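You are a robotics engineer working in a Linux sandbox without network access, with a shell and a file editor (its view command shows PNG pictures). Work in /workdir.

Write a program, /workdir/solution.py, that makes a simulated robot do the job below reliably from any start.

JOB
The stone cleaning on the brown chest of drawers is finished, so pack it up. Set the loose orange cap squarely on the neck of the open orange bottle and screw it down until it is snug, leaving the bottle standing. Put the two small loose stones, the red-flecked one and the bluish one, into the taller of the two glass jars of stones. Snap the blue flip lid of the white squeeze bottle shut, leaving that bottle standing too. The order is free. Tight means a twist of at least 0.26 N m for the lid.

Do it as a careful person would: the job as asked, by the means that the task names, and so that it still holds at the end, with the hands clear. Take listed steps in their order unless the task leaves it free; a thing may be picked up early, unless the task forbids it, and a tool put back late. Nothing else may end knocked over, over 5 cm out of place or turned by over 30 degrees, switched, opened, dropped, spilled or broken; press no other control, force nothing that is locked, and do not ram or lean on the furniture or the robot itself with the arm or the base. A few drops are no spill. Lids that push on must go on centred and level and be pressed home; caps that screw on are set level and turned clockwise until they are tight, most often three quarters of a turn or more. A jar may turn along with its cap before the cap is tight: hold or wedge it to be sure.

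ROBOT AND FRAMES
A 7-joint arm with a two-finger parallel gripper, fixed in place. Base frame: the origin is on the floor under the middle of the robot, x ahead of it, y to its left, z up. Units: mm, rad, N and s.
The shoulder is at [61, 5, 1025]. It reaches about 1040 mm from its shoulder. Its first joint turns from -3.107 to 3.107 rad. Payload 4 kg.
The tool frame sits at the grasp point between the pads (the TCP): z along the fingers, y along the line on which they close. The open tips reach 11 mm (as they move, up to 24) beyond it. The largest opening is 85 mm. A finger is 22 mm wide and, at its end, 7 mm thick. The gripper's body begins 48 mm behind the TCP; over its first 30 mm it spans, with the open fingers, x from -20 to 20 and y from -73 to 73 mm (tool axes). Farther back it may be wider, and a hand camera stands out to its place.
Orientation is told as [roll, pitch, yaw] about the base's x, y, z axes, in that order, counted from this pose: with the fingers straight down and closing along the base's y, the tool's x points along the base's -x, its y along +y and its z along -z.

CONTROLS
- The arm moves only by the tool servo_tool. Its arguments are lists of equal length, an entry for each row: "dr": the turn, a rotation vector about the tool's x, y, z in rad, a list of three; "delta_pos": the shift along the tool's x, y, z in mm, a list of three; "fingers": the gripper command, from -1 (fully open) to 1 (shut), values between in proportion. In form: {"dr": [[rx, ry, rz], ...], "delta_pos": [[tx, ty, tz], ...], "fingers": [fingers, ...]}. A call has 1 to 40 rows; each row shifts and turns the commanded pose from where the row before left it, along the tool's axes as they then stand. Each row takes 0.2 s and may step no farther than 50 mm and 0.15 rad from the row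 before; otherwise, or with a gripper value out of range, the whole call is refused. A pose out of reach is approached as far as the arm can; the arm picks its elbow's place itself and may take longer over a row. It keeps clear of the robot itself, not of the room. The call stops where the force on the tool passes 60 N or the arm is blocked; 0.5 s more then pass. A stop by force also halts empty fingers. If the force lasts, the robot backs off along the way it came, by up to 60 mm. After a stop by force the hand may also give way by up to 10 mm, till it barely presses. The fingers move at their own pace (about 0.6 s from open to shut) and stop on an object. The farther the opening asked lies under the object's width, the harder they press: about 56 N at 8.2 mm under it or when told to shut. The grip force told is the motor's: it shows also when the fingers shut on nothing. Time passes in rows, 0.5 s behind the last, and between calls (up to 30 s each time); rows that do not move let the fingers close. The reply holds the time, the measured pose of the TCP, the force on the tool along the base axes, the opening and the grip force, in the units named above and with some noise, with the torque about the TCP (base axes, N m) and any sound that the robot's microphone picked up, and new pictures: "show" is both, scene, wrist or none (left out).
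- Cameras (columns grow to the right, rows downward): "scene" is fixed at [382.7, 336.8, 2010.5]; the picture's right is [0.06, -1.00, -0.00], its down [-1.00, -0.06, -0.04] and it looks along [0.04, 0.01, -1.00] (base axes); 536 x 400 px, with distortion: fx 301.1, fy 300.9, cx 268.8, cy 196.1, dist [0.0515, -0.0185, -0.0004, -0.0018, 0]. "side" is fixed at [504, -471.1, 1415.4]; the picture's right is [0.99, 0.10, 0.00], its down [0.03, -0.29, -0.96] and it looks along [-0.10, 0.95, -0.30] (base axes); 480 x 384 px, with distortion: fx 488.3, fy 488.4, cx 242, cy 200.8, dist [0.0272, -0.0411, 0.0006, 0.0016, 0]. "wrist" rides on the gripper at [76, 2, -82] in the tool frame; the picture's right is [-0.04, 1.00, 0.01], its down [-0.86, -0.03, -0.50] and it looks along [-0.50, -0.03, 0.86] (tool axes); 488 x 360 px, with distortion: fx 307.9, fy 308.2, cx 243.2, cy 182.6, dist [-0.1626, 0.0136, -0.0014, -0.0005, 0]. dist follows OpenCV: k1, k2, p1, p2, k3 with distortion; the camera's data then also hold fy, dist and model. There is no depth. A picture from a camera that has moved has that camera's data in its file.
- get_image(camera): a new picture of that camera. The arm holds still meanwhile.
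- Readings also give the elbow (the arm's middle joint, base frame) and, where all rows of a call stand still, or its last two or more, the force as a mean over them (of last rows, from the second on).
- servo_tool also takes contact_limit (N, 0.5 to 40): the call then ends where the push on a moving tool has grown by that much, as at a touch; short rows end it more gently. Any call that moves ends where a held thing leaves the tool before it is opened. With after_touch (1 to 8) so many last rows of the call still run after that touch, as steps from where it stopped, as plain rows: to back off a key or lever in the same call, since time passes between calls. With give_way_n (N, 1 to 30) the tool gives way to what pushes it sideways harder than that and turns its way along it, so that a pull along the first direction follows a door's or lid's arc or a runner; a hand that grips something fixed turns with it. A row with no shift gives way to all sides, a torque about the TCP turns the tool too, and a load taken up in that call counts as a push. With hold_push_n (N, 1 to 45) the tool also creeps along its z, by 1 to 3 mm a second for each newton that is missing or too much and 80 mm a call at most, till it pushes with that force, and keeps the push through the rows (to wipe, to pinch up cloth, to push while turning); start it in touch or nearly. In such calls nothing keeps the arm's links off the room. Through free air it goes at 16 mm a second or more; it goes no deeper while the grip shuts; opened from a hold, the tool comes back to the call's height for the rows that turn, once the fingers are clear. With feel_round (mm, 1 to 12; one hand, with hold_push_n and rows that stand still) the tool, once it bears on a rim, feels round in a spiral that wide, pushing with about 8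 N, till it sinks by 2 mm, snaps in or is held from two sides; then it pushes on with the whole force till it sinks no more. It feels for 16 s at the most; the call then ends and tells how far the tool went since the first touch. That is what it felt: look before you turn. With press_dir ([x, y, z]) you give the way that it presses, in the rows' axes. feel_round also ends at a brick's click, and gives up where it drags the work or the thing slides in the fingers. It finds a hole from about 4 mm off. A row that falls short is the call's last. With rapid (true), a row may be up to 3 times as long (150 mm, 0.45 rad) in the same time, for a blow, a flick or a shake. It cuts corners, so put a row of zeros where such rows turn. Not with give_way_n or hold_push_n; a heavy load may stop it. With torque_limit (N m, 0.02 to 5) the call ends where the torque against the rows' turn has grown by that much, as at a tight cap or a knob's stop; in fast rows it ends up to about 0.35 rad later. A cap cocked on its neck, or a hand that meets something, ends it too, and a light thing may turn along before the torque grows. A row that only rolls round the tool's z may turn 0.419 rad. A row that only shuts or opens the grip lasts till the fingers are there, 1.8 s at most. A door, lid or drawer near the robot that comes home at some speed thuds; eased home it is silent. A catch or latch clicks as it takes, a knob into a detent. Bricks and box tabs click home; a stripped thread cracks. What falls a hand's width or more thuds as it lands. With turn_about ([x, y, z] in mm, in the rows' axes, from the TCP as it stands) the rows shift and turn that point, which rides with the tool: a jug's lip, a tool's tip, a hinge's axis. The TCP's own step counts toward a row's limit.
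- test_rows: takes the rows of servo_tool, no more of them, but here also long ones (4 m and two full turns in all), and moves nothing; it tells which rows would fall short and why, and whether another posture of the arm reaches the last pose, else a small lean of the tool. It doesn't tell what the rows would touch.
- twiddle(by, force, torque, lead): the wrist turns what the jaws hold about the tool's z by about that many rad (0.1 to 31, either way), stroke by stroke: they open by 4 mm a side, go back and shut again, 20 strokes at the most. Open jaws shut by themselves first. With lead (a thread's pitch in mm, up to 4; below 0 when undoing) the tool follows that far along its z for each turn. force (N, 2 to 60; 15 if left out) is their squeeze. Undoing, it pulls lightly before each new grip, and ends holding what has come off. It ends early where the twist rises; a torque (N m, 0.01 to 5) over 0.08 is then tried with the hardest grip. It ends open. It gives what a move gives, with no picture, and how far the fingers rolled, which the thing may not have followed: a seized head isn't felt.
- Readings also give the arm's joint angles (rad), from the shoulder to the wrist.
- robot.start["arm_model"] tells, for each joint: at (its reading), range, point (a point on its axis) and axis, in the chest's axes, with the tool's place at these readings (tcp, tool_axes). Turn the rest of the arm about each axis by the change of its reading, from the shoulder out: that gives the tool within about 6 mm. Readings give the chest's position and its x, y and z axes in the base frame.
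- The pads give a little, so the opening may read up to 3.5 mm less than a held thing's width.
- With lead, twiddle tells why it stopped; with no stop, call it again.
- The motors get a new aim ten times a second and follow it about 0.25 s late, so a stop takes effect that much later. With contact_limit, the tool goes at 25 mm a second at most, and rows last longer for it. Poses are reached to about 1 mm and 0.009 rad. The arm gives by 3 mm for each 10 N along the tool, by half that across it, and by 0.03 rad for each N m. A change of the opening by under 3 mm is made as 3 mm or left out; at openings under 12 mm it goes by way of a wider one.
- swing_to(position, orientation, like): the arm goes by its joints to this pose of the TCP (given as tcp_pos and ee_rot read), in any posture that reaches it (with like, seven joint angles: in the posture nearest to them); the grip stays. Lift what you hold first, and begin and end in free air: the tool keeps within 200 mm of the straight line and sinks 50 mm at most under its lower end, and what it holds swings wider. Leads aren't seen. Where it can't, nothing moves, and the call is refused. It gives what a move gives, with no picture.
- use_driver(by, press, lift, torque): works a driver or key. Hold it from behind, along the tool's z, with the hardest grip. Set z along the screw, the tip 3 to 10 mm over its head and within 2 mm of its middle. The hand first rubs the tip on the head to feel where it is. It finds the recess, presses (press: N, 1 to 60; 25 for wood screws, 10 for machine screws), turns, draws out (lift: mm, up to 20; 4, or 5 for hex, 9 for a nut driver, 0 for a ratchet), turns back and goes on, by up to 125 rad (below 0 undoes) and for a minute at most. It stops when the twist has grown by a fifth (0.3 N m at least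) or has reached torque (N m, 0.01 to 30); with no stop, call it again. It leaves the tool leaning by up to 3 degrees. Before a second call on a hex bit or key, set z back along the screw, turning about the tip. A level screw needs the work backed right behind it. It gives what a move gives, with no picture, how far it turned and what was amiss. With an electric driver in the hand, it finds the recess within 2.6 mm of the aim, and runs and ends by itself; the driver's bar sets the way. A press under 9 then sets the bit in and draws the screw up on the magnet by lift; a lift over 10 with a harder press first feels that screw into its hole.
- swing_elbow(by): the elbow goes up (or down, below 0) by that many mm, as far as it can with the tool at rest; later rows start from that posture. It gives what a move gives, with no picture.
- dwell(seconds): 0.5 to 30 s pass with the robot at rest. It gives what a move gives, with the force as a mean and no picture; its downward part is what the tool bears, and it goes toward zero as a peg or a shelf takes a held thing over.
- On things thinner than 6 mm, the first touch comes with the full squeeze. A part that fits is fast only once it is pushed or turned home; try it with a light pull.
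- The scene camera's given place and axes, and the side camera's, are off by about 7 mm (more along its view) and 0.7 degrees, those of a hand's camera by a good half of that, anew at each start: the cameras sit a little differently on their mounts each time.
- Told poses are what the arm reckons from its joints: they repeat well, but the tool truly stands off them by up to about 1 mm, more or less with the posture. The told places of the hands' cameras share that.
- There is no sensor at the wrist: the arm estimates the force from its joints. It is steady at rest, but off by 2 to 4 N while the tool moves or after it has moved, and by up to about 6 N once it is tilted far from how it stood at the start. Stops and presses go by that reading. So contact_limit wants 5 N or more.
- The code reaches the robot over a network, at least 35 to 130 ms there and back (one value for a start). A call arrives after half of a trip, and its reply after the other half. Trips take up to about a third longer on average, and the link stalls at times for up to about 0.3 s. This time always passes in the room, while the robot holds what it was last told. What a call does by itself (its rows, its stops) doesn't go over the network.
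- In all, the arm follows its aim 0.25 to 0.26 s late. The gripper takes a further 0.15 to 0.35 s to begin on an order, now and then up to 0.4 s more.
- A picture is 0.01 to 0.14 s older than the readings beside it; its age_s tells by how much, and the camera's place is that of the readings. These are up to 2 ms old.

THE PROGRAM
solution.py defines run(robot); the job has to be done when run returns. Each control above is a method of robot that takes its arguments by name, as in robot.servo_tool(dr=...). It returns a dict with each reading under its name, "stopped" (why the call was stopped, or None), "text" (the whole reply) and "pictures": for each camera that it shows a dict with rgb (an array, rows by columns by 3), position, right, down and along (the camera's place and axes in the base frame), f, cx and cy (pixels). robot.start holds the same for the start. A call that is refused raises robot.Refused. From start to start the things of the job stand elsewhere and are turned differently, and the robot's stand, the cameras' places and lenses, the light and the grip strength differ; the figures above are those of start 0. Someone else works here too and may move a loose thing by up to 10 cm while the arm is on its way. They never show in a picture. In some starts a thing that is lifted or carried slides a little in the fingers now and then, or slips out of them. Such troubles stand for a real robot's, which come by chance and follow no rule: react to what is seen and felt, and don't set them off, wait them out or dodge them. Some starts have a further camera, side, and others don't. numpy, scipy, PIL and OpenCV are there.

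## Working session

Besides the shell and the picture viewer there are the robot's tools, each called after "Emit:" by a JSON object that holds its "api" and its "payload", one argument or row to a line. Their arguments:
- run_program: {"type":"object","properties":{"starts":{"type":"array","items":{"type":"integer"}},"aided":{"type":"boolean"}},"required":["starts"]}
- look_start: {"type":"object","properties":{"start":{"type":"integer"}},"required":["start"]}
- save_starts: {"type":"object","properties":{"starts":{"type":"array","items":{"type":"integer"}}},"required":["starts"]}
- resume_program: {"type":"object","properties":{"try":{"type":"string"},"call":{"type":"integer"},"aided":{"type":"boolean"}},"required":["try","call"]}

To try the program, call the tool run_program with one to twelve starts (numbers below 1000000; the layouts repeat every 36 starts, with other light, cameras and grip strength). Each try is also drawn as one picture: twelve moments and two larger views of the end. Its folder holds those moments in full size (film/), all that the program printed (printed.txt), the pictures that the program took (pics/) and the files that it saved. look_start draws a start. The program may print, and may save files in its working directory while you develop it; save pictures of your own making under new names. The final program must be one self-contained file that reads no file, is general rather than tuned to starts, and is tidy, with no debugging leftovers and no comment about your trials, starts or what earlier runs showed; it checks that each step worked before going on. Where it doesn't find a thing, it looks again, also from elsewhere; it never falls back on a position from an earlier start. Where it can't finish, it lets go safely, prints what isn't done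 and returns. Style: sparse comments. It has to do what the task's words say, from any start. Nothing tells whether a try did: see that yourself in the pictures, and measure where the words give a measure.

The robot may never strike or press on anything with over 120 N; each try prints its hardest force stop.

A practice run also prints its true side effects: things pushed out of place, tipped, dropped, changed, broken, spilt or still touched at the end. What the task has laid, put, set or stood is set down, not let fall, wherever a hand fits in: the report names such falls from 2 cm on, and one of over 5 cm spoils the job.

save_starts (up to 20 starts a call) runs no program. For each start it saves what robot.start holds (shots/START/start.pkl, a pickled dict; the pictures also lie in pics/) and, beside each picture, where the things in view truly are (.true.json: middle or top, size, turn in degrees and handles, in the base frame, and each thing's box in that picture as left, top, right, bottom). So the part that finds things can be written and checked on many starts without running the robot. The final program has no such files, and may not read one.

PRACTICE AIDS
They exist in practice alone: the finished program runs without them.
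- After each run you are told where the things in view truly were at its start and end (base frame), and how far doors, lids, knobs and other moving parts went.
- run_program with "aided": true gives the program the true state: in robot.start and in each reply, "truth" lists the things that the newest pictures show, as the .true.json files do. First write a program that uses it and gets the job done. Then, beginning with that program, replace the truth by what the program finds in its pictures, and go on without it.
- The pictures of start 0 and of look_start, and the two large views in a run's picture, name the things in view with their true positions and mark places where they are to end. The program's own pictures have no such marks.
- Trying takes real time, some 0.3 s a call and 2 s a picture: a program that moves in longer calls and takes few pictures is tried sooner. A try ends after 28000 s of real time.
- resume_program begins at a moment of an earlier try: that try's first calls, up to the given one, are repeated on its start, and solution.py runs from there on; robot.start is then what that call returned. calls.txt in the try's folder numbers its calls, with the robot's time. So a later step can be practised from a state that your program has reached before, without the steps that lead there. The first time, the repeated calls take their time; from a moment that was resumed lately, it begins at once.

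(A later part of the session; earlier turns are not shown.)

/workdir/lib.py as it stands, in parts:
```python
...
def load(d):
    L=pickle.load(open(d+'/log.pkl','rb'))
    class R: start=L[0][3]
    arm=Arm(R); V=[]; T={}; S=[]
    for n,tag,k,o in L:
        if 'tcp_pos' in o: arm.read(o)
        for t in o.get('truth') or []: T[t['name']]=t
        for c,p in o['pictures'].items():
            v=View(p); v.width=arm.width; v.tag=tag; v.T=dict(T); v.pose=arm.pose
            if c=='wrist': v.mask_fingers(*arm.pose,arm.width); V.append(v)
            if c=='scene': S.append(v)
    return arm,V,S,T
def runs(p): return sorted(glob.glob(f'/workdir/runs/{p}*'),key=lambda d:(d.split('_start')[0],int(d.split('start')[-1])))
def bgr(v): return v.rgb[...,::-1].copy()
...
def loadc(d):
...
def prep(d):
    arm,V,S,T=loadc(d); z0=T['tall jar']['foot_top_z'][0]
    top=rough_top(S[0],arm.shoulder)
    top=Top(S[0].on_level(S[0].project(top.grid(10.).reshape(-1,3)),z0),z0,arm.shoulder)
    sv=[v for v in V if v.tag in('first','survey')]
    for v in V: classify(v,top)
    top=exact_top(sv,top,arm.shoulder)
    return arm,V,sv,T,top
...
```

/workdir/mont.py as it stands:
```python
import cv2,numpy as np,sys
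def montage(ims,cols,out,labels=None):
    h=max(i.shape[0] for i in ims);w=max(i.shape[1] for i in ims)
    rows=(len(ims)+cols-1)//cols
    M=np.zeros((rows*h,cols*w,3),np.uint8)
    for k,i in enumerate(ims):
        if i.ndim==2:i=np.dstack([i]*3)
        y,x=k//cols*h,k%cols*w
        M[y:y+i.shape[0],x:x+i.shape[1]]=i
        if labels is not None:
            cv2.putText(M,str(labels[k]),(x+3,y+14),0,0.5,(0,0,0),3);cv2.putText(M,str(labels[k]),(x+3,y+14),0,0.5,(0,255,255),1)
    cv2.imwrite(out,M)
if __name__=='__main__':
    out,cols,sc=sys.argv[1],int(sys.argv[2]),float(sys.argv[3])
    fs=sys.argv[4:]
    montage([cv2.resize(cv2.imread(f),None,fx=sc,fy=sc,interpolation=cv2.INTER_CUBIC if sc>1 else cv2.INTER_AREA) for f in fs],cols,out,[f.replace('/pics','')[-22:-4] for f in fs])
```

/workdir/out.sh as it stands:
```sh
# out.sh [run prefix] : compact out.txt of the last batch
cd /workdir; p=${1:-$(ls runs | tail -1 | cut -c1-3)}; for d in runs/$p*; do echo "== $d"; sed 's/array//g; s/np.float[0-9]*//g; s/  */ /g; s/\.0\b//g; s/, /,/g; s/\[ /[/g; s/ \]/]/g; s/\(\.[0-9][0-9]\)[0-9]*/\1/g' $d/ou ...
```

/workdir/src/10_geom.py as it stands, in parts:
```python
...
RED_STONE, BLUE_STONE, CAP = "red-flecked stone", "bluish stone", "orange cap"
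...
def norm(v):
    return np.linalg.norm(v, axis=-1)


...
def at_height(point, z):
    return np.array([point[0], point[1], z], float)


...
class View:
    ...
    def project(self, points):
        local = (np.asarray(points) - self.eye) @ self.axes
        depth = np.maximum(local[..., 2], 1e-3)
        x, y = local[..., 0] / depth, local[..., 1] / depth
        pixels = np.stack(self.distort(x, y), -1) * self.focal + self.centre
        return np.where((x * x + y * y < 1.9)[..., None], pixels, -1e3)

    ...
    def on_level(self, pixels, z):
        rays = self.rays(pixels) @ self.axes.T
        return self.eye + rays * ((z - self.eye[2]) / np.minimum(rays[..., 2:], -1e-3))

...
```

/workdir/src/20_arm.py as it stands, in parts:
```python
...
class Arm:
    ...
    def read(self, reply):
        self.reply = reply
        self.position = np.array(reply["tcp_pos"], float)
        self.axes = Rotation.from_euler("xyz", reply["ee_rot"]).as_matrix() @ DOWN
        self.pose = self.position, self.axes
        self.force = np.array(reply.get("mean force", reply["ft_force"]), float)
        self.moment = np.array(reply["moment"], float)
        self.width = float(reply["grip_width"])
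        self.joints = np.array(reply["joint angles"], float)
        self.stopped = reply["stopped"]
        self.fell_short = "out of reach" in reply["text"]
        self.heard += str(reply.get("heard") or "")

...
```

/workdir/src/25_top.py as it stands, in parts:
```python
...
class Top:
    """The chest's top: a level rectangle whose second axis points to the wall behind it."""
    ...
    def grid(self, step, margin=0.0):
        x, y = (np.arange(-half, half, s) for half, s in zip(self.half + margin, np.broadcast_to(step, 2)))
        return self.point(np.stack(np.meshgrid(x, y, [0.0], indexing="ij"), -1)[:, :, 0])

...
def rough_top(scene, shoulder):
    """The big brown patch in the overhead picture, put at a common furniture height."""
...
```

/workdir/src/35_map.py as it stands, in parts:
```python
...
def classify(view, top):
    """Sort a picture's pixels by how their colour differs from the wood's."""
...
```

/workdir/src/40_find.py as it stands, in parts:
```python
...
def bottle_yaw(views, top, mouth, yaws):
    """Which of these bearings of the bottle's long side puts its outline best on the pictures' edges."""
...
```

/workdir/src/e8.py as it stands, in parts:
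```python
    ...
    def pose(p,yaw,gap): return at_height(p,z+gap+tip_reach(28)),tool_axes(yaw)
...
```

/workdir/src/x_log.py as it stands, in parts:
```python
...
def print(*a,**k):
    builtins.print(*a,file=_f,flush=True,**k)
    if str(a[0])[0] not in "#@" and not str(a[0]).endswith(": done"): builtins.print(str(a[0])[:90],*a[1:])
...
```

View /workdir/v/a.png

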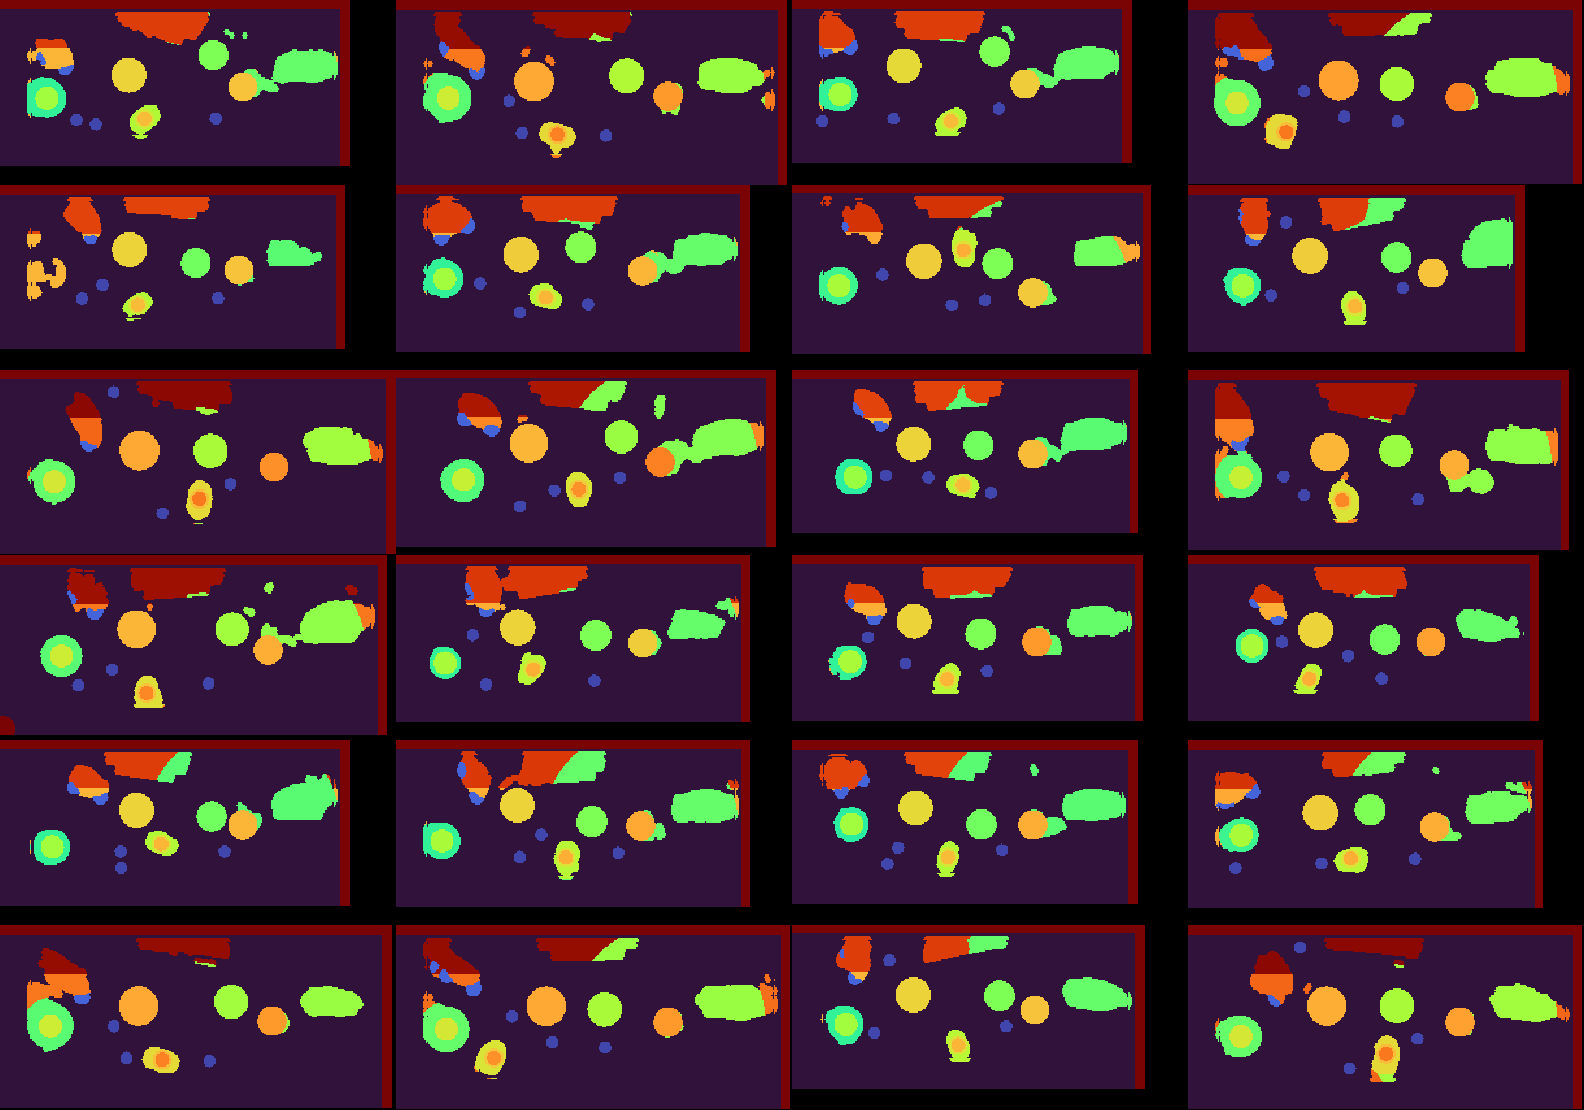

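Emit:
{"api": "run_program", "payload": {
  "starts": [1,11,3600,3610,3614,3619],
  "aided": true
}}

```text
start 1: the program ran to its end; ended at 436 s after 238 calls; force stops 0; side effects: none; picture: runs/019_start1/film.png
truly, at the start (base frame, mm): cleaner bottle middle [545.0, 262.0, 871.0], turned -147.0 degrees; jasper stone middle [394.0, 250.0, 764.0], turned -73.0 degrees; tall jar middle [504.0, 398.0, 864.0], turned -75.0 degrees; sodalite stone middle [333.0, 268.0, 763.0], turned -21.0 degrees; cream cleanser flip lid middle [880.0, 340.0, 953.0], turned to 125.2 degrees (shut 0.0, open 150.0); field stone middle [502.0, 398.0, 902.0], turned 47.0 degrees; field stone middle [507.0, 396.0, 876.0], turned 82.0 degrees; field stone middle [503.0, 400.0, 850.0], turned -5.0 degrees; wooden urn middle [253.0, 340.0, 841.0], turned -93.0 degrees; sock rabbit middle [284.0, 455.0, 870.0], turned -38.0 degrees; field stone middle [506.0, 393.0, 823.0], turned -67.0 degrees; field stone middle [505.0, 397.0, 797.0], turned -79.0 degrees
truly, at the end (base frame, mm): cleaner bottle middle [542.0, 263.0, 871.0], turned -156.0 degrees; jasper stone middle [536.0, 369.0, 821.0], turned 143.0 degrees; tall jar middle [504.0, 398.0, 864.0], turned -75.0 degrees; sodalite stone middle [495.0, 407.0, 928.0], turned -168.0 degrees; cream cleanser flip lid middle [848.0, 342.0, 943.0], turned to -0.0 degrees (shut 0.0, open 150.0); cream cleanser middle [849.0, 342.0, 846.0], turned -93.0 degrees; field stone middle [769.0, 446.0, 850.0], turned 153.0 degrees; field stone middle [768.0, 445.0, 823.0], turned -73.0 degrees; short jar middle [767.0, 445.0, 834.0], turned -95.0 degrees; lid middle [542.0, 263.0, 979.0], turned -74.0 degrees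; field stone middle [766.0, 443.0, 797.0], turned 105.0 degrees; field stone middle [765.0, 445.0, 770.0], turned -69.0 degrees; baseball glove middle [1021.0, 385.0, 824.0], turned -93.0 degrees; model car middle [858.0, 492.0, 765.0], turned -93.0 degrees; field stone middle [501.0, 399.0, 902.0], turned 47.0 degrees; field stone middle [507.0, 397.0, 876.0], turned 82.0 degrees
truly, parts that move: cream cleanser flip lid turns from 0 (shut) to 150 (open) degrees: 125.2 at the start, -0 to 125.2 on the way, -0 at the end; corner chest top drawer slides from 0 (shut) to 283 (open) mm: 0 at the start, 0 to 0 on the way, 0 at the end; piano key c eight slides from 0 (shut) to 9 (open) mm: -0 at the start, -0 to -0 on the way, -0 at the end; piano key b seven slides from 0 (shut) to 9 (open) mm: -0 at the start, -0 to -0 on the way, -0 at the end

start 11: the program ran to its end; ended at 807 s after 382 calls; force stops 0; side effects: none; picture: runs/019_start11/film.png
truly, at the start (base frame, mm): cleaner bottle middle [406.0, -624.0, 892.0], turned 8.0 degrees; jasper stone middle [238.0, -575.0, 782.0], turned -122.0 degrees; tall jar middle [382.0, -501.0, 886.0], turned 174.0 degrees; sodalite stone middle [351.0, -371.0, 782.0], turned 111.0 degrees; cream cleanser flip lid middle [247.0, -856.0, 974.0], turned to 123.7 degrees (shut 0.0, open 150.0); sock rabbit middle [489.0, -320.0, 901.0], turned -115.0 degrees; field stone middle [383.0, -499.0, 925.0], turned -64.0 degrees; wooden urn middle [329.0, -242.0, 868.0], turned 175.0 degrees; field stone middle [379.0, -503.0, 898.0], turned -28.0 degrees; field stone middle [384.0, -501.0, 871.0], turned -115.0 degrees; field stone middle [376.0, -501.0, 844.0], turned -177.0 degrees
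truly, at the end (base frame, mm): cleaner bottle middle [406.0, -624.0, 892.0], turned 8.0 degrees; jasper stone middle [423.0, -501.0, 808.0], turned -110.0 degrees; tall jar middle [382.0, -501.0, 886.0], turned 174.0 degrees; sodalite stone middle [340.0, -501.0, 790.0], turned -139.0 degrees; cream cleanser flip lid middle [256.0, -826.0, 964.0], turned to -0.0 degrees (shut 0.0, open 150.0); field stone middle [356.0, -730.0, 871.0], turned 14.0 degrees; field stone middle [355.0, -728.0, 844.0], turned 147.0 degrees; short jar middle [357.0, -727.0, 854.0], turned 125.0 degrees; cream cleanser middle [256.0, -826.0, 866.0], turned 163.0 degrees; field stone middle [380.0, -499.0, 925.0], turned -62.0 degrees; field stone middle [378.0, -503.0, 898.0], turned -28.0 degrees; field stone middle [356.0, -725.0, 817.0], turned -35.0 degrees; lid middle [252.0, -679.0, 784.0], turned -179.0 degrees; field stone middle [383.0, -501.0, 871.0], turned -115.0 degrees; field stone middle [358.0, -727.0, 789.0], turned 151.0 degrees; field stone middle [376.0, -501.0, 844.0], turned -177.0 degrees
truly, parts that move: cream cleanser flip lid turns from 0 (shut) to 150 (open) degrees: 123.7 at the start, -0 to 123.7 on the way, -0 at the end; piano key a sharp seven slides from 0 (shut) to 10 (open) mm: -0 at the start, -0 to -0 on the way, -0 at the end; piano key c eight slides from 0 (shut) to 10 (open) mm: -0 at the start, -0 to -0 on the way, -0 at the end; piano key g sharp seven slides from 0 (shut) to 10 (open) mm: -0 at the start, -0 to -0 on the way, -0 at the end; piano key b seven slides from 0 (shut) to 10 (open) mm: -0 at the start, -0 to -0 on the way, -0 at the end; piano key f sharp seven slides from 0 (shut) to 10 (open) mm: -0 at the start, -0 to -0 on the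 way, -0 at the end; corner chest top drawer slides from 0 (shut) to 291 (open) mm: 0 at the start, 0 to 0 on the way, 0 at the end; piano key a seven slides from 0 (shut) to 10 (open) mm: -0 at the start, -0 to -0 on the way, -0 at the end
orange cap: the bottle is no longer where it was seen
orange cap: the bottle is no longer where it was seen
orange cap: the bottle is no longer where it was seen
orange cap: the bottle is no longer where it was seen
orange cap: the bottle is no longer where it was seen
orange cap: the bottle is no longer where it was seen
orange cap: NOT done

start 3600: the program ran to its end; ended at 447 s after 253 calls; force stops 0; side effects: none; picture: runs/019_start3600/film.png
truly, at the start (base frame, mm): cleaner bottle middle [367.0, 316.0, 975.0], turned 84.0 degrees; jasper stone middle [155.0, 325.0, 856.0], turned -39.0 degrees; tall jar middle [324.0, 511.0, 968.0], turned -94.0 degrees; sodalite stone middle [259.0, 379.0, 855.0], turned 137.0 degrees; cream cleanser flip lid middle [766.0, 478.0, 1056.0], turned to 142.6 degrees (shut 0.0, open 150.0)
truly, at the end (base frame, mm): cleaner bottle middle [365.0, 316.0, 975.0], turned 56.0 degrees; tall jar middle [324.0, 511.0, 968.0], turned -94.0 degrees; sodalite stone middle [333.0, 514.0, 1037.0], turned 54.0 degrees; cream cleanser flip lid middle [731.0, 477.0, 1051.0], turned to -0.0 degrees (shut 0.0, open 150.0); cream cleanser middle [731.0, 477.0, 945.0], turned -86.0 degrees; field stone middle [618.0, 533.0, 952.0], turned -157.0 degrees; field stone middle [619.0, 531.0, 922.0], turned -24.0 degrees; short jar middle [617.0, 530.0, 934.0], turned -45.0 degrees; field stone middle [618.0, 528.0, 893.0], turned 155.0 degrees; field stone middle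 [616.0, 529.0, 863.0], turned -19.0 degrees; baseball glove middle [915.0, 548.0, 928.0], turned -86.0 degrees; lid middle [365.0, 316.0, 1098.0], turned -116.0 degrees; model car middle [716.0, 644.0, 860.0], turned -86.0 degrees; mounted sketch middle [438.0, 651.0, 1011.0], turned 8.0 degrees; field stone middle [322.0, 511.0, 1011.0], turned 28.0 degrees; field stone middle [327.0, 506.0, 982.0], turned 63.0 degrees
truly, parts that move: cream cleanser flip lid turns from 0 (shut) to 150 (open) degrees: 142.6 at the start, -0 to 142.6 on the way, -0 at the end; corner chest top drawer slides from 0 (shut) to 317 (open) mm: 0 at the start, 0 to 0 on the way, 0 at the end; piano key c eight slides from 0 (shut) to 11 (open) mm: -0 at the start, -0 to -0 on the way, -0 at the end; piano key b seven slides from 0 (shut) to 11 (open) mm: -0 at the start, -0 to -0 on the way, -0 at the end

start 3610: the program ran to its end; ended at 400 s after 211 calls; force stops 0; side effects: none; picture: runs/019_start3610/film.png
truly, at the start (base frame, mm): cleaner bottle middle [538.0, 326.0, 866.0], turned -20.0 degrees; jasper stone middle [409.0, 260.0, 760.0], turned -60.0 degrees; tall jar middle [467.0, 433.0, 860.0], turned -103.0 degrees; sodalite stone middle [412.0, 311.0, 759.0], turned -153.0 degrees; cream cleanser flip lid middle [817.0, 364.0, 965.0], turned to 110.0 degrees (shut 0.0, open 150.0)
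truly, at the end (base frame, mm): cleaner bottle middle [536.0, 330.0, 866.0], turned -22.0 degrees; jasper stone middle [503.0, 444.0, 760.0], turned 120.0 degrees; tall jar middle [467.0, 433.0, 860.0], turned -103.0 degrees; sodalite stone middle [466.0, 393.0, 766.0], turned 175.0 degrees; cream cleanser flip lid middle [788.0, 366.0, 951.0], turned to -0.0 degrees (shut 0.0, open 150.0); cream cleanser middle [788.0, 366.0, 848.0], turned -93.0 degrees; field stone middle [698.0, 402.0, 846.0], turned 174.0 degrees; lid middle [536.0, 330.0, 975.0], turned -46.0 degrees; field stone middle [698.0, 400.0, 819.0], turned -53.0 degrees; short jar middle [697.0, 400.0, 830.0], turned -75.0 degrees; field stone middle [697.0, 398.0, 793.0], turned 125.0 degrees; field stone middle [696.0, 400.0, 766.0], turned -48.0 degrees; baseball glove middle [961.0, 410.0, 826.0], turned -93.0 degrees; model car middle [799.0, 516.0, 763.0], turned -93.0 degrees; field stone middle [460.0, 435.0, 898.0], turned 19.0 degrees; field stone middle [459.0, 431.0, 872.0], turned 55.0 degrees
truly, parts that move: cream cleanser flip lid turns from 0 (shut) to 150 (open) degrees: 110 at the start, -0 to 110 on the way, -0 at the end; piano key c eight slides from 0 (shut) to 9 (open) mm: -0 at the start, -0 to -0 on the way, -0 at the end; corner chest top drawer slides from 0 (shut) to 283 (open) mm: 0 at the start, 0 to 0 on the way, 0 at the end

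start 3614: the program ran to its end; ended at 540 s after 328 calls; force stops 0; side effects: none; picture: runs/019_start3614/film.png
truly, at the start (base frame, mm): cleaner bottle middle [562.0, 262.0, 858.0], turned -111.0 degrees; jasper stone middle [375.0, 260.0, 752.0], turned 127.0 degrees; tall jar middle [479.0, 423.0, 852.0], turned -88.0 degrees; sodalite stone middle [413.0, 306.0, 752.0], turned 121.0 degrees; cream cleanser flip lid middle [863.0, 330.0, 957.0], turned to 133.0 degrees (shut 0.0, open 150.0); wooden urn middle [279.0, 392.0, 833.0], turned -77.0 degrees; field stone middle [477.0, 424.0, 890.0], turned 34.0 degrees
truly, at the end (base frame, mm): cleaner bottle middle [560.0, 265.0, 858.0], turned -136.0 degrees; jasper stone middle [464.0, 458.0, 756.0], turned 55.0 degrees; tall jar middle [479.0, 424.0, 852.0], turned -88.0 degrees; sodalite stone middle [510.0, 447.0, 757.0], turned -166.0 degrees; cream cleanser flip lid middle [827.0, 334.0, 948.0], turned to -0.0 degrees (shut 0.0, open 150.0); cream cleanser middle [827.0, 334.0, 843.0], turned -96.0 degrees; field stone middle [677.0, 351.0, 837.0], turned 105.0 degrees; lid middle [560.0, 265.0, 967.0], turned 131.0 degrees; field stone middle [675.0, 350.0, 811.0], turned -122.0 degrees; short jar middle [675.0, 351.0, 821.0], turned -144.0 degrees; field stone middle [673.0, 351.0, 785.0], turned 56.0 degrees; field stone middle [674.0, 353.0, 759.0], turned -117.0 degrees; baseball glove middle [1000.0, 370.0, 812.0], turned -96.0 degrees; model car middle [845.0, 482.0, 757.0], turned -96.0 degrees; mounted sketch middle [584.0, 540.0, 886.0], turned -13.0 degrees; field stone middle [476.0, 423.0, 890.0], turned 37.0 degrees
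truly, parts that move: cream cleanser flip lid turns from 0 (shut) to 150 (open) degrees: 133 at the start, -0 to 133 on the way, -0 at the end; corner chest top drawer slides from 0 (shut) to 280 (open) mm: 0 at the start, 0 to 0 on the way, 0 at the end
flip lid: the lid did not click

start 3619: the program ran to its end; ended at 466 s after 262 calls; force stops 0; side effects: floor cleaner was pushed out of place; picture: runs/019_start3619/film.png
truly, at the start (base frame, mm): cleaner bottle middle [289.0, 414.0, 970.0], turned -171.0 degrees; jasper stone middle [360.0, 594.0, 852.0], turned 148.0 degrees; tall jar middle [438.0, 454.0, 964.0], turned -162.0 degrees; sodalite stone middle [303.0, 532.0, 852.0], turned -33.0 degrees; cream cleanser flip lid middle [402.0, 38.0, 1056.0], turned to 146.0 degrees (shut 0.0, open 150.0); field stone middle [445.0, 248.0, 947.0], turned 68.0 degrees; cream cleanser middle [402.0, 77.0, 944.0], turned -180.0 degrees; field stone middle [444.0, 249.0, 918.0], turned -159.0 degrees; short jar middle [444.0, 251.0, 930.0], turned 180.0 degrees; field stone middle [438.0, 456.0, 1006.0], turned -41.0 degrees; field stone middle [436.0, 450.0, 977.0], turned -5.0 degrees; field stone middle [442.0, 251.0, 889.0], turned 20.0 degrees; lid middle [300.0, 179.0, 854.0], turned 178.0 degrees; field stone middle [440.0, 455.0, 947.0], turned -92.0 degrees; mounted sketch middle [584.0, 357.0, 998.0], turned -102.0 degrees; field stone middle [444.0, 252.0, 860.0], turned -154.0 degrees
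truly, at the end (base frame, mm): cleaner bottle middle [282.0, 414.0, 970.0], turned 133.0 degrees; jasper stone middle [480.0, 436.0, 858.0], turned 85.0 degrees; tall jar middle [438.0, 454.0, 964.0], turned -162.0 degrees; sodalite stone middle [437.0, 409.0, 857.0], turned 3.0 degrees; cream cleanser flip lid middle [402.0, 77.0, 1052.0], turned to -0.0 degrees (shut 0.0, open 150.0); cream cleanser middle [402.0, 77.0, 944.0], turned -180.0 degrees; field stone middle [445.0, 248.0, 947.0], turned 68.0 degrees; field stone middle [444.0, 249.0, 918.0], turned -159.0 degrees; short jar middle [444.0, 251.0, 930.0], turned 180.0 degrees; field stone middle [442.0, 251.0, 889.0], turned 20.0 degrees; baseball glove middle [463.0, -110.0, 923.0], turned -180.0 degrees; lid middle [282.0, 414.0, 1092.0], turned 104.0 degrees; field stone middle [444.0, 252.0, 860.0], turned -154.0 degrees; model car middle [569.0, 78.0, 854.0], turned -180.0 degrees; mounted sketch middle [584.0, 357.0, 998.0], turned -102.0 degrees; field stone middle [436.0, 459.0, 1006.0], turned -41.0 degrees
truly, parts that move: cream cleanser flip lid turns from 0 (shut) to 150 (open) degrees: 146 at the start, 0 to 146 on the way, -0 at the end; corner chest top drawer slides from 0 (shut) to 313 (open) mm: 0 at the start, 0 to 0 on the way, 0 at the end
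```

```bash
cd /workdir && sh out.sh | grep "==\|lags\|# tw\|@ bottle\|mouth close\|# press\|thrust\|# jar\|lid close\|# rim" | awk '/^==|lags|tw/{printf "\n"} {printf "%s ", $0}'
```

```text
== runs/019_start1 # mouth close [-0.97 -0.04] 0.75 @ bottle [545,261,871] -147 0 cap [545,261,982] -156 0 
# lags 24 0 2 6 18 F10 <-5 -1 14 F20 <-5 8 F26 4.94 
# tw 3:-11 21:16 20:15 1:-15 26:17 2:-18 sunk 14.6 G 36.6 @ bottle [542,263,871] -156 0 cap [542,263,979] -74 0 # jar [-0.21 1.3] 0.33 # rim 0.07 31.6 # jar [0.76 2.3] 0.30 # rim -1.79 25.5 # lid close [0.22 -0.45] 0.97 # press [0.6 -0.2 -2.8] [-2.74 -0.17 -36.] [-5.6 -1.2 30.3]  # thrust [2.2 -0.2 -3.6] [-2.8 -0.4 4.] click stopped in row 1: the arm was blocked hand on something outside; the commanded pose is now the measured one 
== runs/019_start11 # mouth close [19.82 -5.08] 0.16 # mouth close [17.26 -4.96] 0.15 # mouth close [20.25 -9.57] 0.21 # jar [-5.62 12.33] 0.28 # rim -1.80 30.1 # jar [-1.21 -0.17] 0.28 # rim 8.09 26.8 # lid close [-0.21 -0.09] 0.96 # press [0. -0.1 -2.6] [0.6 2.2 -35.96] [1.6 2. 31.7]  # thrust [-0.5 -1.7 -3.7] [1.8 -1.2 4.5] click stopped in row 1: the arm was blocked hand on something outside; the commanded pose is now the measured one # mouth close [22.9 -4.24] 0.20 # mouth close [24.55 -3.] 0.20 # mouth close [19.13 -9.87] 0.23 
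== runs/019_start3600 # mouth close [0.14 -0.19] 0.46 @ bottle [368,317,975] 84 0 cap [368,317,1100] 83 0 
# lags 35 2 3 2 5 22 F11 <2 <1 <1 -1 13 F22 <13 <14 <15 14 13 13 26 F51 <29 <26 <29 3.46 
# tw -1:-14 2:-3 1:-34 19:-10 22:14 0:2 1:-22 1:-24 49:-14 49:-24 50:-13 51:46 0:-1 -1:-11 3:-13 0:-16 sunk 3 G 79.7 @ bottle [365,316,975] 56 0 cap [365,316,1098] -116 0 # jar [3.62 0.89] 0.24 # rim 3.53 30 # jar [4.22 4.06] 0.21 # rim 4.36 30 # lid close [-0.39 0.23] 0.46 # press [0.3 -0.2 -2.2] [0.98 -0.85 -35.6] [-6.2 -4. 29.6]  # thrust [1.5 0.8 -3.9] [-3.4 -2.7 3.5] click stopped in row 1: the arm was blocked hand on something outside; the commanded pose is now the measured one 
== runs/019_start3610 # mouth close [0.02 0.01] 0.84 @ bottle [538,327,866] -20 0 cap [538,327,978] -134 0 
# lags 25 1 2 3 9 F10 <-1 7 22 F24 <3 <-8 3 F49 4.80 
# tw 2:-2 19:18 24:22 0:17 0:6 49:43 1:23 sunk 4.1 G 56.3 @ bottle [536,330,866] -22 0 cap [536,330,975] -46 0 # jar [0.74 -2.44] 0.33 # rim -1.89 25.8 # jar [1.19 -1.54] 0.37 # rim -2.58 29.2 # lid close [0.18 0.07] 0.97 # press [0. 0. 0.] [0. 0. 0.] [-3.2 1.2 3.] click 
== runs/019_start3614 # mouth close [-0.46 0.03] 0.90 @ bottle [563,262,858] -111 0 cap [563,262,969] -25 0 
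# lags 37 -1 -1 -3 8 26 F10 <11 <7 <11 15 17 24 F22 <13 <8 <15 11 10 23 22 33 F47 <31 <17 <18 3.74 
# tw 1:-19 -1:-16 2:-7 19:-13 21:-5 22:-18 1:-6 0:-9 1:4 49:-17 49:-14 48:-19 47:-13 47:31 5:1 0:-11 1:9 0:9 sunk 2.5 G 49.1 @ bottle [560,265,858] -136 0 cap [560,265,967] 131 0 # jar [-0.72 1.6] 0.34 # rim -0.58 31.9 # jar [-0.6 1.86] 0.34 # rim -1.08 29.3 # lid close [0.07 -0.53] 0.95 # press [0.6 -0.7 -1.1] [0.6 -0.7 -1.1] [-0.2 -0.1 3.4]  # lid close [0.28 -0.38] 0.95 # press [0.3 0.1 -1.9] [-1.79 -1.26 -35.42] [-4.7 -2.1 32.2]  # thrust [2.4 -0.2 -3.2] [-1.4 -0.8 4.1] click stopped in row 1: the arm was blocked hand on something outside; the commanded pose is now the measured one 
== runs/019_start3619 # mouth close [0.01 -0.3] 0.50 @ bottle [288,413,970] -171 0 cap [288,413,1094] -32 0 
# lags 42 -1 -1 2 8 24 F10 <22 <23 <22 22 23 21 24 25 40 F24 <39 <41 <41 39 41 42 39 45 44 56 F51 <55 <58 <55 3.90 
# tw 3:-20 -1:-12 3:-10 22:-16 22:-8 21:-12 22:0 23:12 24:13 0:-14 0:-15 0:-18 49:-10 50:-16 51:-12 53:-17 47:-4 51:-4 51:18 1:-7 2:-15 1:-8 1:-8 sunk 3.1 G 34.9 @ bottle [282,414,970] 133 0 cap [282,414,1092] 104 0 # jar [-11.21 -26.58] 0.37 # rim 1.47 34.9 # jar [3.92 -0.74] 0.24 # rim 1.77 30.4 # lid close [-0.04 -0.05] 0.68 # press [0. 0.5 -2.6] [0.23 -0.22 -8.] [-2.2 0.9 12.4] click 
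```

```bash
cd /workdir
cat > t24.py <<'E'
from lib import *
for d in sum([runs(a) for a in sys.argv[1:]],[]):
    L=pickle.load(open(d+'/log.pkl','rb')); S=[]; r0=None; b0=None; tot=0
    for n,tag,k,o in L:
        T={t['name']:t for t in o.get('truth') or []}
        if 'tcp_pos' in o: last=o
        if tag==CAP and 'lid' in T and 'cleaner bottle' in T and norm(np.subtract(T['lid']['centre'],T['cleaner bottle']['centre'])[:2])<4 and T['lid']['foot_top_z'][0]<T['cleaner bottle']['foot_top_z'][1]-5:
            r=T['cleaner bottle']['yaw']-T['lid']['yaw']; b=T['cleaner bottle']['yaw']
            if r0 is None: r0,b0=r,b
            tot+=(r-r0+180)%360-180; r0=r
            S.append('%d/%d(F%d,M%d)'%(tot,(b0-b+180)%360-180,last['ft_force'][2],100*last['moment'][2])); lid=T['lid']
    if S: print(d[-9:],*S[13:])
print(lid)
E
python3 t24.py 019; python3 t24.py 017 | cut -c1-300
```

```text
19_start1 86/0(F12,M-25) 86/0(F12,M-27) 86/0(F10,M-31) 103/0(F9,M-16) 103/0(F9,M-17) 120/0(F11,M-10) 120/0(F11,M-11) 137/0(F12,M-4) 137/0(F12,M-8) 137/0(F10,M-7) 155/0(F10,M-16) 155/0(F11,M-13) 172/0(F12,M-6) 172/0(F12,M-6) 189/0(F11,M-3) 189/0(F10,M-3) 206/0(F11,M-1) 206/0(F11,M-1) 223/0(F11,M-12) 223/0(F11,M-12) 241/0(F11,M-18) 241/0(F12,M-17) 241/0(F12,M-16) 241/0(F9,M-19) 254/4(F7,M-1) 254/4(F6,M-2) 254/4(F10,M-5) 257/18(F10,M1) 257/18(F10,M4) 256/19(F4,M-3) 256/19(F2,M-5) 257/-5(F3,M-11) 257/-5(F3,M-10) 257/-5(F9,M-11) 257/-5(F15,M-8) 257/-5(F20,M0) 257/-5(F21,M-2) 267/1(F21,M17) 267/1(F21,M19) 269/16(F20,M16) 269/16(F20,M14) 269/16(F7,M2) 269/16(F3,M-1) 269/16(F2,M-5) 269/-3(F1,M-16) 269/-3(F0,M-16) 269/-3(F6,M-18) 269/-3(F11,M-15) 269/-3(F17,M-11) 269/-3(F24,M-11) 270/-3(F30,M-10) 270/-3(F36,M-6) 270/-3(F35,M-7) 270/8(F26,M18) 270/8(F26,M4) 270/8(F13,M1) 269/9(F4,M-10) 269/9(F2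,M-19) 269/9(F0,M-15) 269/9(F0,M-19) 269/9(F0,M-19)
start3600 87/0(F9,M-13) 103/1(F8,M0) 103/1(F9,M-1) 120/1(F10,M-4) 120/1(F9,M-3) 137/1(F8,M-3) 137/1(F8,M-7) 154/1(F11,M-4) 154/1(F11,M-5) 172/1(F11,M-20) 172/1(F11,M-20) 189/1(F9,M-12) 189/1(F10,M-13) 206/1(F11,M-6) 206/1(F12,M-19) 223/1(F12,M-9) 223/1(F13,M-16) 241/1(F11,M-23) 241/1(F11,M-23) 258/1(F11,M-6) 258/1(F11,M-5) 270/6(F12,M-4) 270/6(F12,M5) 270/6(F10,M6) 270/23(F10,M-12) 270/23(F11,M-13) 270/23(F4,M-21) 270/23(F0,M-25) 262/4(F-1,M-14) 262/4(F-1,M-11) 262/4(F0,M-12) 257/1(F2,M-3) 257/1(F2,M-5) 250/1(F1,M-34) 250/1(F0,M-37) 250/1(F8,M-27) 250/1(F15,M-24) 250/1(F20,M-23) 267/1(F19,M-10) 267/1(F19,M-11) 267/1(F21,M-11) 269/15(F22,M14) 269/15(F22,M12) 270/15(F5,M-12) 270/15(F3,M-15) 270/15(F0,M-9) 253/14(F0,M3) 253/14(F0,M5) 235/14(F1,M-22) 235/14(F1,M-22) 215/14(F1,M-24) 215/14(F2,M-8) 215/14(F8,M-12) 215/14(F15,M-13) 215/14(F22,M-17) 215/14(F29,M-21) 215/14(F36,M-22) 215/14(F43,M-28) 215/14(F48,M-28) 232/14(F49,M-14) 232/14(F49,M-17) 249/14(F49,M-24) 249/14(F49,M-27) 266/14(F50,M-14) 266/14(F50,M-15) 270/26(F51,M46) 269/27(F51,M44) 270/27(F35,M11) 269/28(F18,M-13) 269/28(F4,M-27) 269/28(F2,M-19) 237/28(F0,M-2) 237/28(F0,M-3) 202/28(F-1,M-12) 203/28(F-2,M-12) 203/28(F2,M-12) 171/28(F3,M-13) 171/28(F3,M-13) 171/28(F0,M-17) 171/28(F0,M-18) 171/28(F1,M-1) 171/28(F1,M-1)
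start3610 85/0(F10,M13) 85/0(F10,M12) 102/0(F11,M27) 102/0(F11,M25) 119/0(F11,M20) 119/0(F11,M19) 135/1(F10,M13) 135/1(F10,M12) 152/1(F10,M14) 152/1(F10,M13) 169/1(F11,M9) 169/1(F11,M9) 186/1(F11,M19) 186/1(F11,M19) 204/1(F10,M8) 204/1(F10,M3) 221/1(F9,M21) 221/1(F9,M21) 238/1(F9,M22) 238/1(F9,M22) 254/2(F9,M3) 255/2(F10,M4) 266/8(F10,M35) 266/8(F10,M31) 266/8(F6,M24) 266/8(F1,M20) 266/-7(F2,M-3) 266/-7(F2,M-1) 266/-7(F7,M0) 266/-7(F13,M-3) 266/-7(F18,M5) 266/-7(F20,M4) 268/7(F19,M19) 268/7(F19,M16) 268/7(F20,M15) 270/23(F24,M22) 270/23(F24,M20) 270/23(F11,M5) 270/22(F4,M7) 270/22(F3,M4) 270/22(F2,M3) 270/-6(F0,M17) 270/-5(F0,M16) 270/-14(F0,M6) 270/-14(F0,M9) 270/-14(F5,M11) 270/-13(F11,M4) 270/-13(F18,M6) 270/-13(F23,M-3) 270/-13(F28,M-2) 270/-13(F35,M-2) 270/-13(F40,M-5) 270/-13(F46,M-1) 270/-13(F49,M5) 270/3(F49,M46) 270/3(F50,M40) 270/3(F36,M35) 270/3(F23,M28) 270/3(F10,M20) 270/3(F3,M22) 270/2(F1,M23) 270/2(F-1,M17) 270/2(F-1,M24) 270/2(F-1,M24)
start3614 86/0(F10,M1) 103/0(F11,M5) 103/0(F11,M4) 121/0(F11,M8) 121/0(F8,M-5) 121/0(F6,M6) 121/0(F1,M-2) 117/0(F1,M8) 117/0(F1,M-17) 117/0(F1,M-16) 117/0(F7,M-16) 117/0(F9,M-16) 134/0(F9,M-7) 134/0(F8,M-11) 151/0(F8,M-11) 151/0(F9,M-13) 168/0(F8,M3) 168/0(F8,M3) 186/0(F9,M-7) 186/0(F9,M-7) 203/0(F8,M-8) 203/0(F8,M-12) 220/0(F9,M5) 220/0(F9,M4) 237/0(F7,M14) 237/0(F7,M7) 237/0(F4,M0) 237/0(F3,M4) 237/0(F2,M0) 238/0(F1,M4) 238/0(F0,M-27) 238/0(F0,M-24) 238/0(F6,M-22) 238/0(F8,M-22) 238/0(F9,M-23) 255/0(F10,M-12) 255/0(F10,M-12) 270/2(F11,M0) 269/3(F11,M1) 270/19(F10,M10) 270/20(F10,M9) 270/20(F4,M4) 270/20(F3,M-5) 270/20(F1,M-9) 242/16(F1,M-19) 242/16(F0,M-18) 225/16(F-1,M-16) 225/16(F-1,M-17) 225/16(F0,M-22) 224/16(F0,M-23) 224/16(F2,M7) 223/16(F1,M7) 211/16(F2,M-8) 211/16(F2,M-7) 211/16(F2,M-10) 211/16(F1,M-10) 211/16(F2,M-16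) 211/16(F7,M-18) 211/16(F13,M-17) 211/16(F19,M-16) 211/16(F21,M-18) 227/16(F19,M-13) 227/16(F19,M-13) 227/16(F20,M-14) 245/16(F21,M-5) 245/16(F21,M-6) 262/16(F22,M-18) 262/16(F22,M-18) 262/16(F10,M-18) 262/16(F4,M-18) 262/16(F1,M-17) 230/18(F1,M-7) 230/18(F0,M-4) 212/18(F0,M-10) 212/18(F0,M-12) 210/18(F0,M-13) 210/18(F0,M7) 209/18(F0,M7) 195/18(F1,M4) 195/18(F0,M5) 196/18(F0,M3) 196/18(F0,M-19) 196/18(F0,M-17) 196/18(F6,M-17) 196/18(F12,M-16) 196/18(F18,M-17) 196/18(F24,M-17) 196/18(F30,M-18) 196/18(F36,M-19) 196/18(F42,M-13) 196/18(F46,M-14) 196/18(F49,M-14) 213/18(F49,M-15) 213/18(F48,M-17) 230/18(F49,M-12) 230/18(F49,M-14) 247/18(F48,M-17) 248/17(F49,M-15) 265/17(F47,M-12) 265/17(F47,M-12) 265/17(F48,M-11) 270/28(F47,M33) 270/28(F47,M35) 270/29(F35,M35) 270/29(F22,M23) 270/29(F9,M-2) 270/29(F3,M-5) 270/29(F1,M-6) 239/25(F5,M1) 239/25(F4,M3) 239/25(F2,M2) 205/25(F0,M-12) 205/25(F0,M-14) 204/25(F-1,M-7) 204/25(F1,M9) 203/25(F4,M12) 181/25(F1,M9) 181/25(F1,M9) 179/25(F1,M8) 179/25(F-1,M-8) 179/25(F-1,M-8)
start3619 69/0(F9,M-14) 86/0(F11,M-13) 86/0(F11,M-13) 103/0(F10,M-9) 103/0(F10,M-9) 120/0(F9,M-7) 120/0(F9,M-8) 138/0(F9,M-9) 138/0(F9,M-10) 155/0(F8,M-17) 155/0(F8,M-16) 172/0(F8,M-13) 172/0(F8,M-13) 190/0(F11,M-14) 190/0(F11,M-14) 207/0(F11,M-11) 207/0(F11,M-11) 224/0(F11,M-6) 224/0(F11,M-6) 241/0(F11,M-16) 241/0(F11,M-16) 258/0(F11,M-9) 258/0(F11,M-9) 271/4(F11,M4) 270/5(F13,M6) 270/5(F11,M6) 270/22(F10,M-4) 270/22(F10,M-7) 271/22(F3,M-11) 271/22(F2,M-14) 241/22(F3,M-20) 241/22(F3,M-20) 214/22(F-1,M-12) 214/22(F-1,M-11) 214/22(F0,M-12) 185/22(F3,M-10) 185/22(F3,M-9) 185/22(F9,M-12) 185/22(F16,M-9) 185/22(F21,M-10) 202/22(F22,M-16) 202/22(F22,M-16) 219/22(F22,M-8) 220/22(F22,M-8) 237/22(F21,M-12) 237/22(F21,M-12) 254/22(F22,M1) 254/22(F22,M0) 271/22(F23,M13) 271/22(F23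,M8) 271/39(F24,M13) 271/39(F24,M15) 270/40(F8,M-11) 270/40(F1,M-13) 236/40(F0,M-14) 236/40(F0,M-16) 201/40(F0,M-15) 201/40(F-1,M-13) 166/41(F0,M-18) 166/41(F0,M-19) 166/41(F7,M-20) 166/41(F13,M-18) 167/41(F20,M-17) 167/41(F26,M-17) 167/41(F33,M-17) 167/41(F39,M-21) 167/41(F45,M-19) 167/41(F49,M-17) 184/41(F49,M-11) 184/41(F48,M-10) 201/41(F50,M-17) 201/41(F50,M-17) 218/41(F51,M-13) 218/41(F51,M-13) 236/41(F53,M-18) 236/41(F53,M-17) 236/41(F51,M-20) 253/41(F47,M-5) 253/41(F49,M-5) 253/41(F50,M-6) 270/41(F51,M-5) 270/41(F51,M-4) 270/57(F51,M19) 270/57(F51,M17) 270/57(F34,M23) 270/58(F19,M4) 270/58(F4,M-5) 270/58(F1,M-4) 238/55(F1,M-8) 238/55(F1,M-9) 202/56(F2,M-16) 202/56(F2,M-17) 168/56(F1,M-9) 168/56(F1,M-9) 168/56(F0,M-14) 168/56(F-1,M-8) 168/56(F-1,M-8)
{'name': 'lid', 'centre': [282.0, 414.0, 1092.0], 'size': [41.0, 41.0, 25.0], 'yaw': 104.0, 'tilt': 0, 'foot_top_z': [1080.0, 1105.0]}
17_start1 252/4(F43,M28) 252/4(F43,M28) 255/6(F45,M28) 255/6(F45,M28) 255/9(F44,M33) 255/9(F44,M33) 257/11(F44,M28) 257/11(F44,M28) 258/14(F46,M42) 258/14(F46,M42) 258/19(F43,M15) 258/19(F43,M15) 258/20(F0,M-22) 258/20(F0,M-12) 258/20(F0,M-11) 258/20(F0,M-19) 258/20(F0,M-19) 258/20(F0,M-20) 258/20(F
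17_start2 249/1(F45,M12) 249/1(F45,M12) 255/1(F42,M27) 255/1(F42,M27) 260/1(F45,M36) 260/1(F45,M36) 266/1(F44,M34) 266/1(F44,M34) 271/2(F46,M56) 271/2(F46,M56) 271/8(F43,M43) 271/8(F43,M43) 271/13(F43,M77) 271/13(F43,M77) 272/18(F45,M70) 272/18(F45,M70) 271/20(F1,M-12) 271/20(F3,M6) 271/20(F3,M5) 27
17_start7 252/0(F45,M0) 252/0(F45,M0) 258/0(F44,M12) 258/0(F44,M12) 264/0(F45,M3) 264/0(F45,M3) 270/0(F45,M-2) 270/0(F45,M-2) 271/4(F45,M17) 271/4(F45,M17) 271/10(F44,M16) 271/10(F44,M16) 271/16(F45,M10) 271/16(F45,M10) 271/16(F1,M14) 271/16(F0,M5) 271/16(F0,M5) 271/16(F0,M-11) 271/16(F0,M-11) 271/1
17_start8 253/0(F45,M10) 253/0(F45,M10) 258/0(F45,M-9) 258/0(F45,M-9) 263/0(F44,M5) 263/0(F44,M5) 269/0(F45,M15) 269/0(F45,M15) 271/4(F46,M37) 271/4(F46,M37) 271/10(F44,M16) 271/10(F44,M16) 270/16(F46,M24) 270/16(F46,M24) 270/17(F1,M-13) 270/17(F0,M4) 270/17(F0,M4) 270/17(F0,M-8) 270/17(F0,M-8) 270/
7_start14 251/0(F45,M1) 251/0(F45,M1) 256/0(F45,M-10) 256/0(F45,M-10) 262/0(F44,M0) 262/0(F44,M0) 268/0(F44,M2) 268/0(F44,M2) 270/3(F46,M53) 270/3(F46,M53) 269/9(F45,M33) 269/9(F45,M33) 269/15(F45,M28) 269/15(F45,M28) 265/20(F0,M-8) 266/20(F1,M-6) 266/20(F1,M-4) 266/20(F1,M-19) 266/20(F1,M-19) 266/2
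7_start16 252/0(F46,M9) 252/0(F46,M9) 257/0(F45,M9) 257/0(F45,M9) 263/0(F44,M8) 263/0(F44,M8) 269/0(F44,M18) 269/0(F44,M18) 270/4(F43,M50) 270/4(F43,M50) 270/10(F44,M46) 270/10(F44,M46) 271/15(F44,M50) 271/15(F44,M50) 270/17(F0,M25) 270/17(F0,M28) 270/17(F0,M31) 270/17(F-1,M0) 270/17(F-1,M0) 270/17(
7_start19 252/0(F45,M6) 252/0(F45,M6) 257/0(F44,M-10) 257/0(F44,M-10) 263/0(F46,M-5) 263/0(F46,M-5) 268/0(F45,M-5) 268/0(F45,M-5) 270/3(F44,M39) 271/3(F44,M39) 270/9(F44,M37) 270/9(F44,M37) 271/14(F45,M44) 271/14(F45,M44) 271/20(F42,M60) 271/20(F42,M60) 271/20(F2,M13) 270/20(F0,M-2) 270/20(F0,M-2) 2
{'name': 'lid', 'centre': [290.0, 413.0, 1091.0], 'size': [41.0, 41.0, 25.0], 'yaw': 38.0, 'tilt': 0, 'foot_top_z': [1078.0, 1103.0]}
```

```bash
cd /workdir && cat > t25.py <<'E'
from lib import *
def prep2(d):
    arm,V,S,T=loadc(d); z0=T['tall jar']['foot_top_z'][0]
    top=rough_top(S[0],arm.shoulder)
    top=Top(S[0].on_level(S[0].project(top.grid(10.).reshape(-1,3)),z0),z0,arm.shoulder)
    for v in V: classify(v,top)
    return arm,V,T,top
if __name__=='__main__':
  ims=[]
  for d in runs('019'):
    arm,V,T,top=prep2(d); j=T['tall jar']; E=[]
    for v in V:
        if v.tag==RED_STONE and 15<v.width<40 and norm((v.pose[0]-j['centre'])[:2])<60: ims.append(bgr(v))
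        b=v.T.get('cleaner bottle')
        if v.tag==CAP and 30<v.width<45 and norm((v.pose[0]-b['centre'])[:2])<20 and v.pose[0][2]<b['foot_top_z'][1]+20:
            m=at_height(b['centre'],b['foot_top_z'][1]-15); y=np.radians(b['yaw'])+(np.pi/2 if b['size'][1]>b['size'][0] else 0)
            E.append(np.degrees(bottle_yaw([v],top,m,y+np.arange(-.6,.6,.02))-y))
    print(d[-6:],*np.round(E).astype(int))
  montage(ims,3,'v/a.png')
E
python3 t25.py
```

```text
start1 -1 0 -1 1 -1 -2 -2 1 2 1 1 -1 2 2 0 -3 2 2 1 0 2 -1
tart11
rt3600 3 2 0 0 -1 0 2 1 1 -3 -1 1 2 -1 0 0 1 1 2 0 -1 1 0 2 0 1 1 0 1 0 -2 5 -1
rt3610 0 1 1 1 -1 -2 -1 -3 -1 1 1 2 -1 -2 -2 -2 -2 -7 -1 0 -6 -9 -2
rt3614 -3 3 -8 -2 -1 0 -1 0 3 -3 -2 -1 0 1 0 2 -7 -5 -5 7 1 0 -2 -5 0 6 1 -2 6 -3 -3 -3 -8 3 3
rt3619 0 1 -2 -1 -1 0 2 1 1 -1 0 0 1 0 0 -2 -5 -3 0 1 1 1 -1 0 -3 -3 -1 0 1 0 1 1 0 1 -3 -2 0 1 0 1
```

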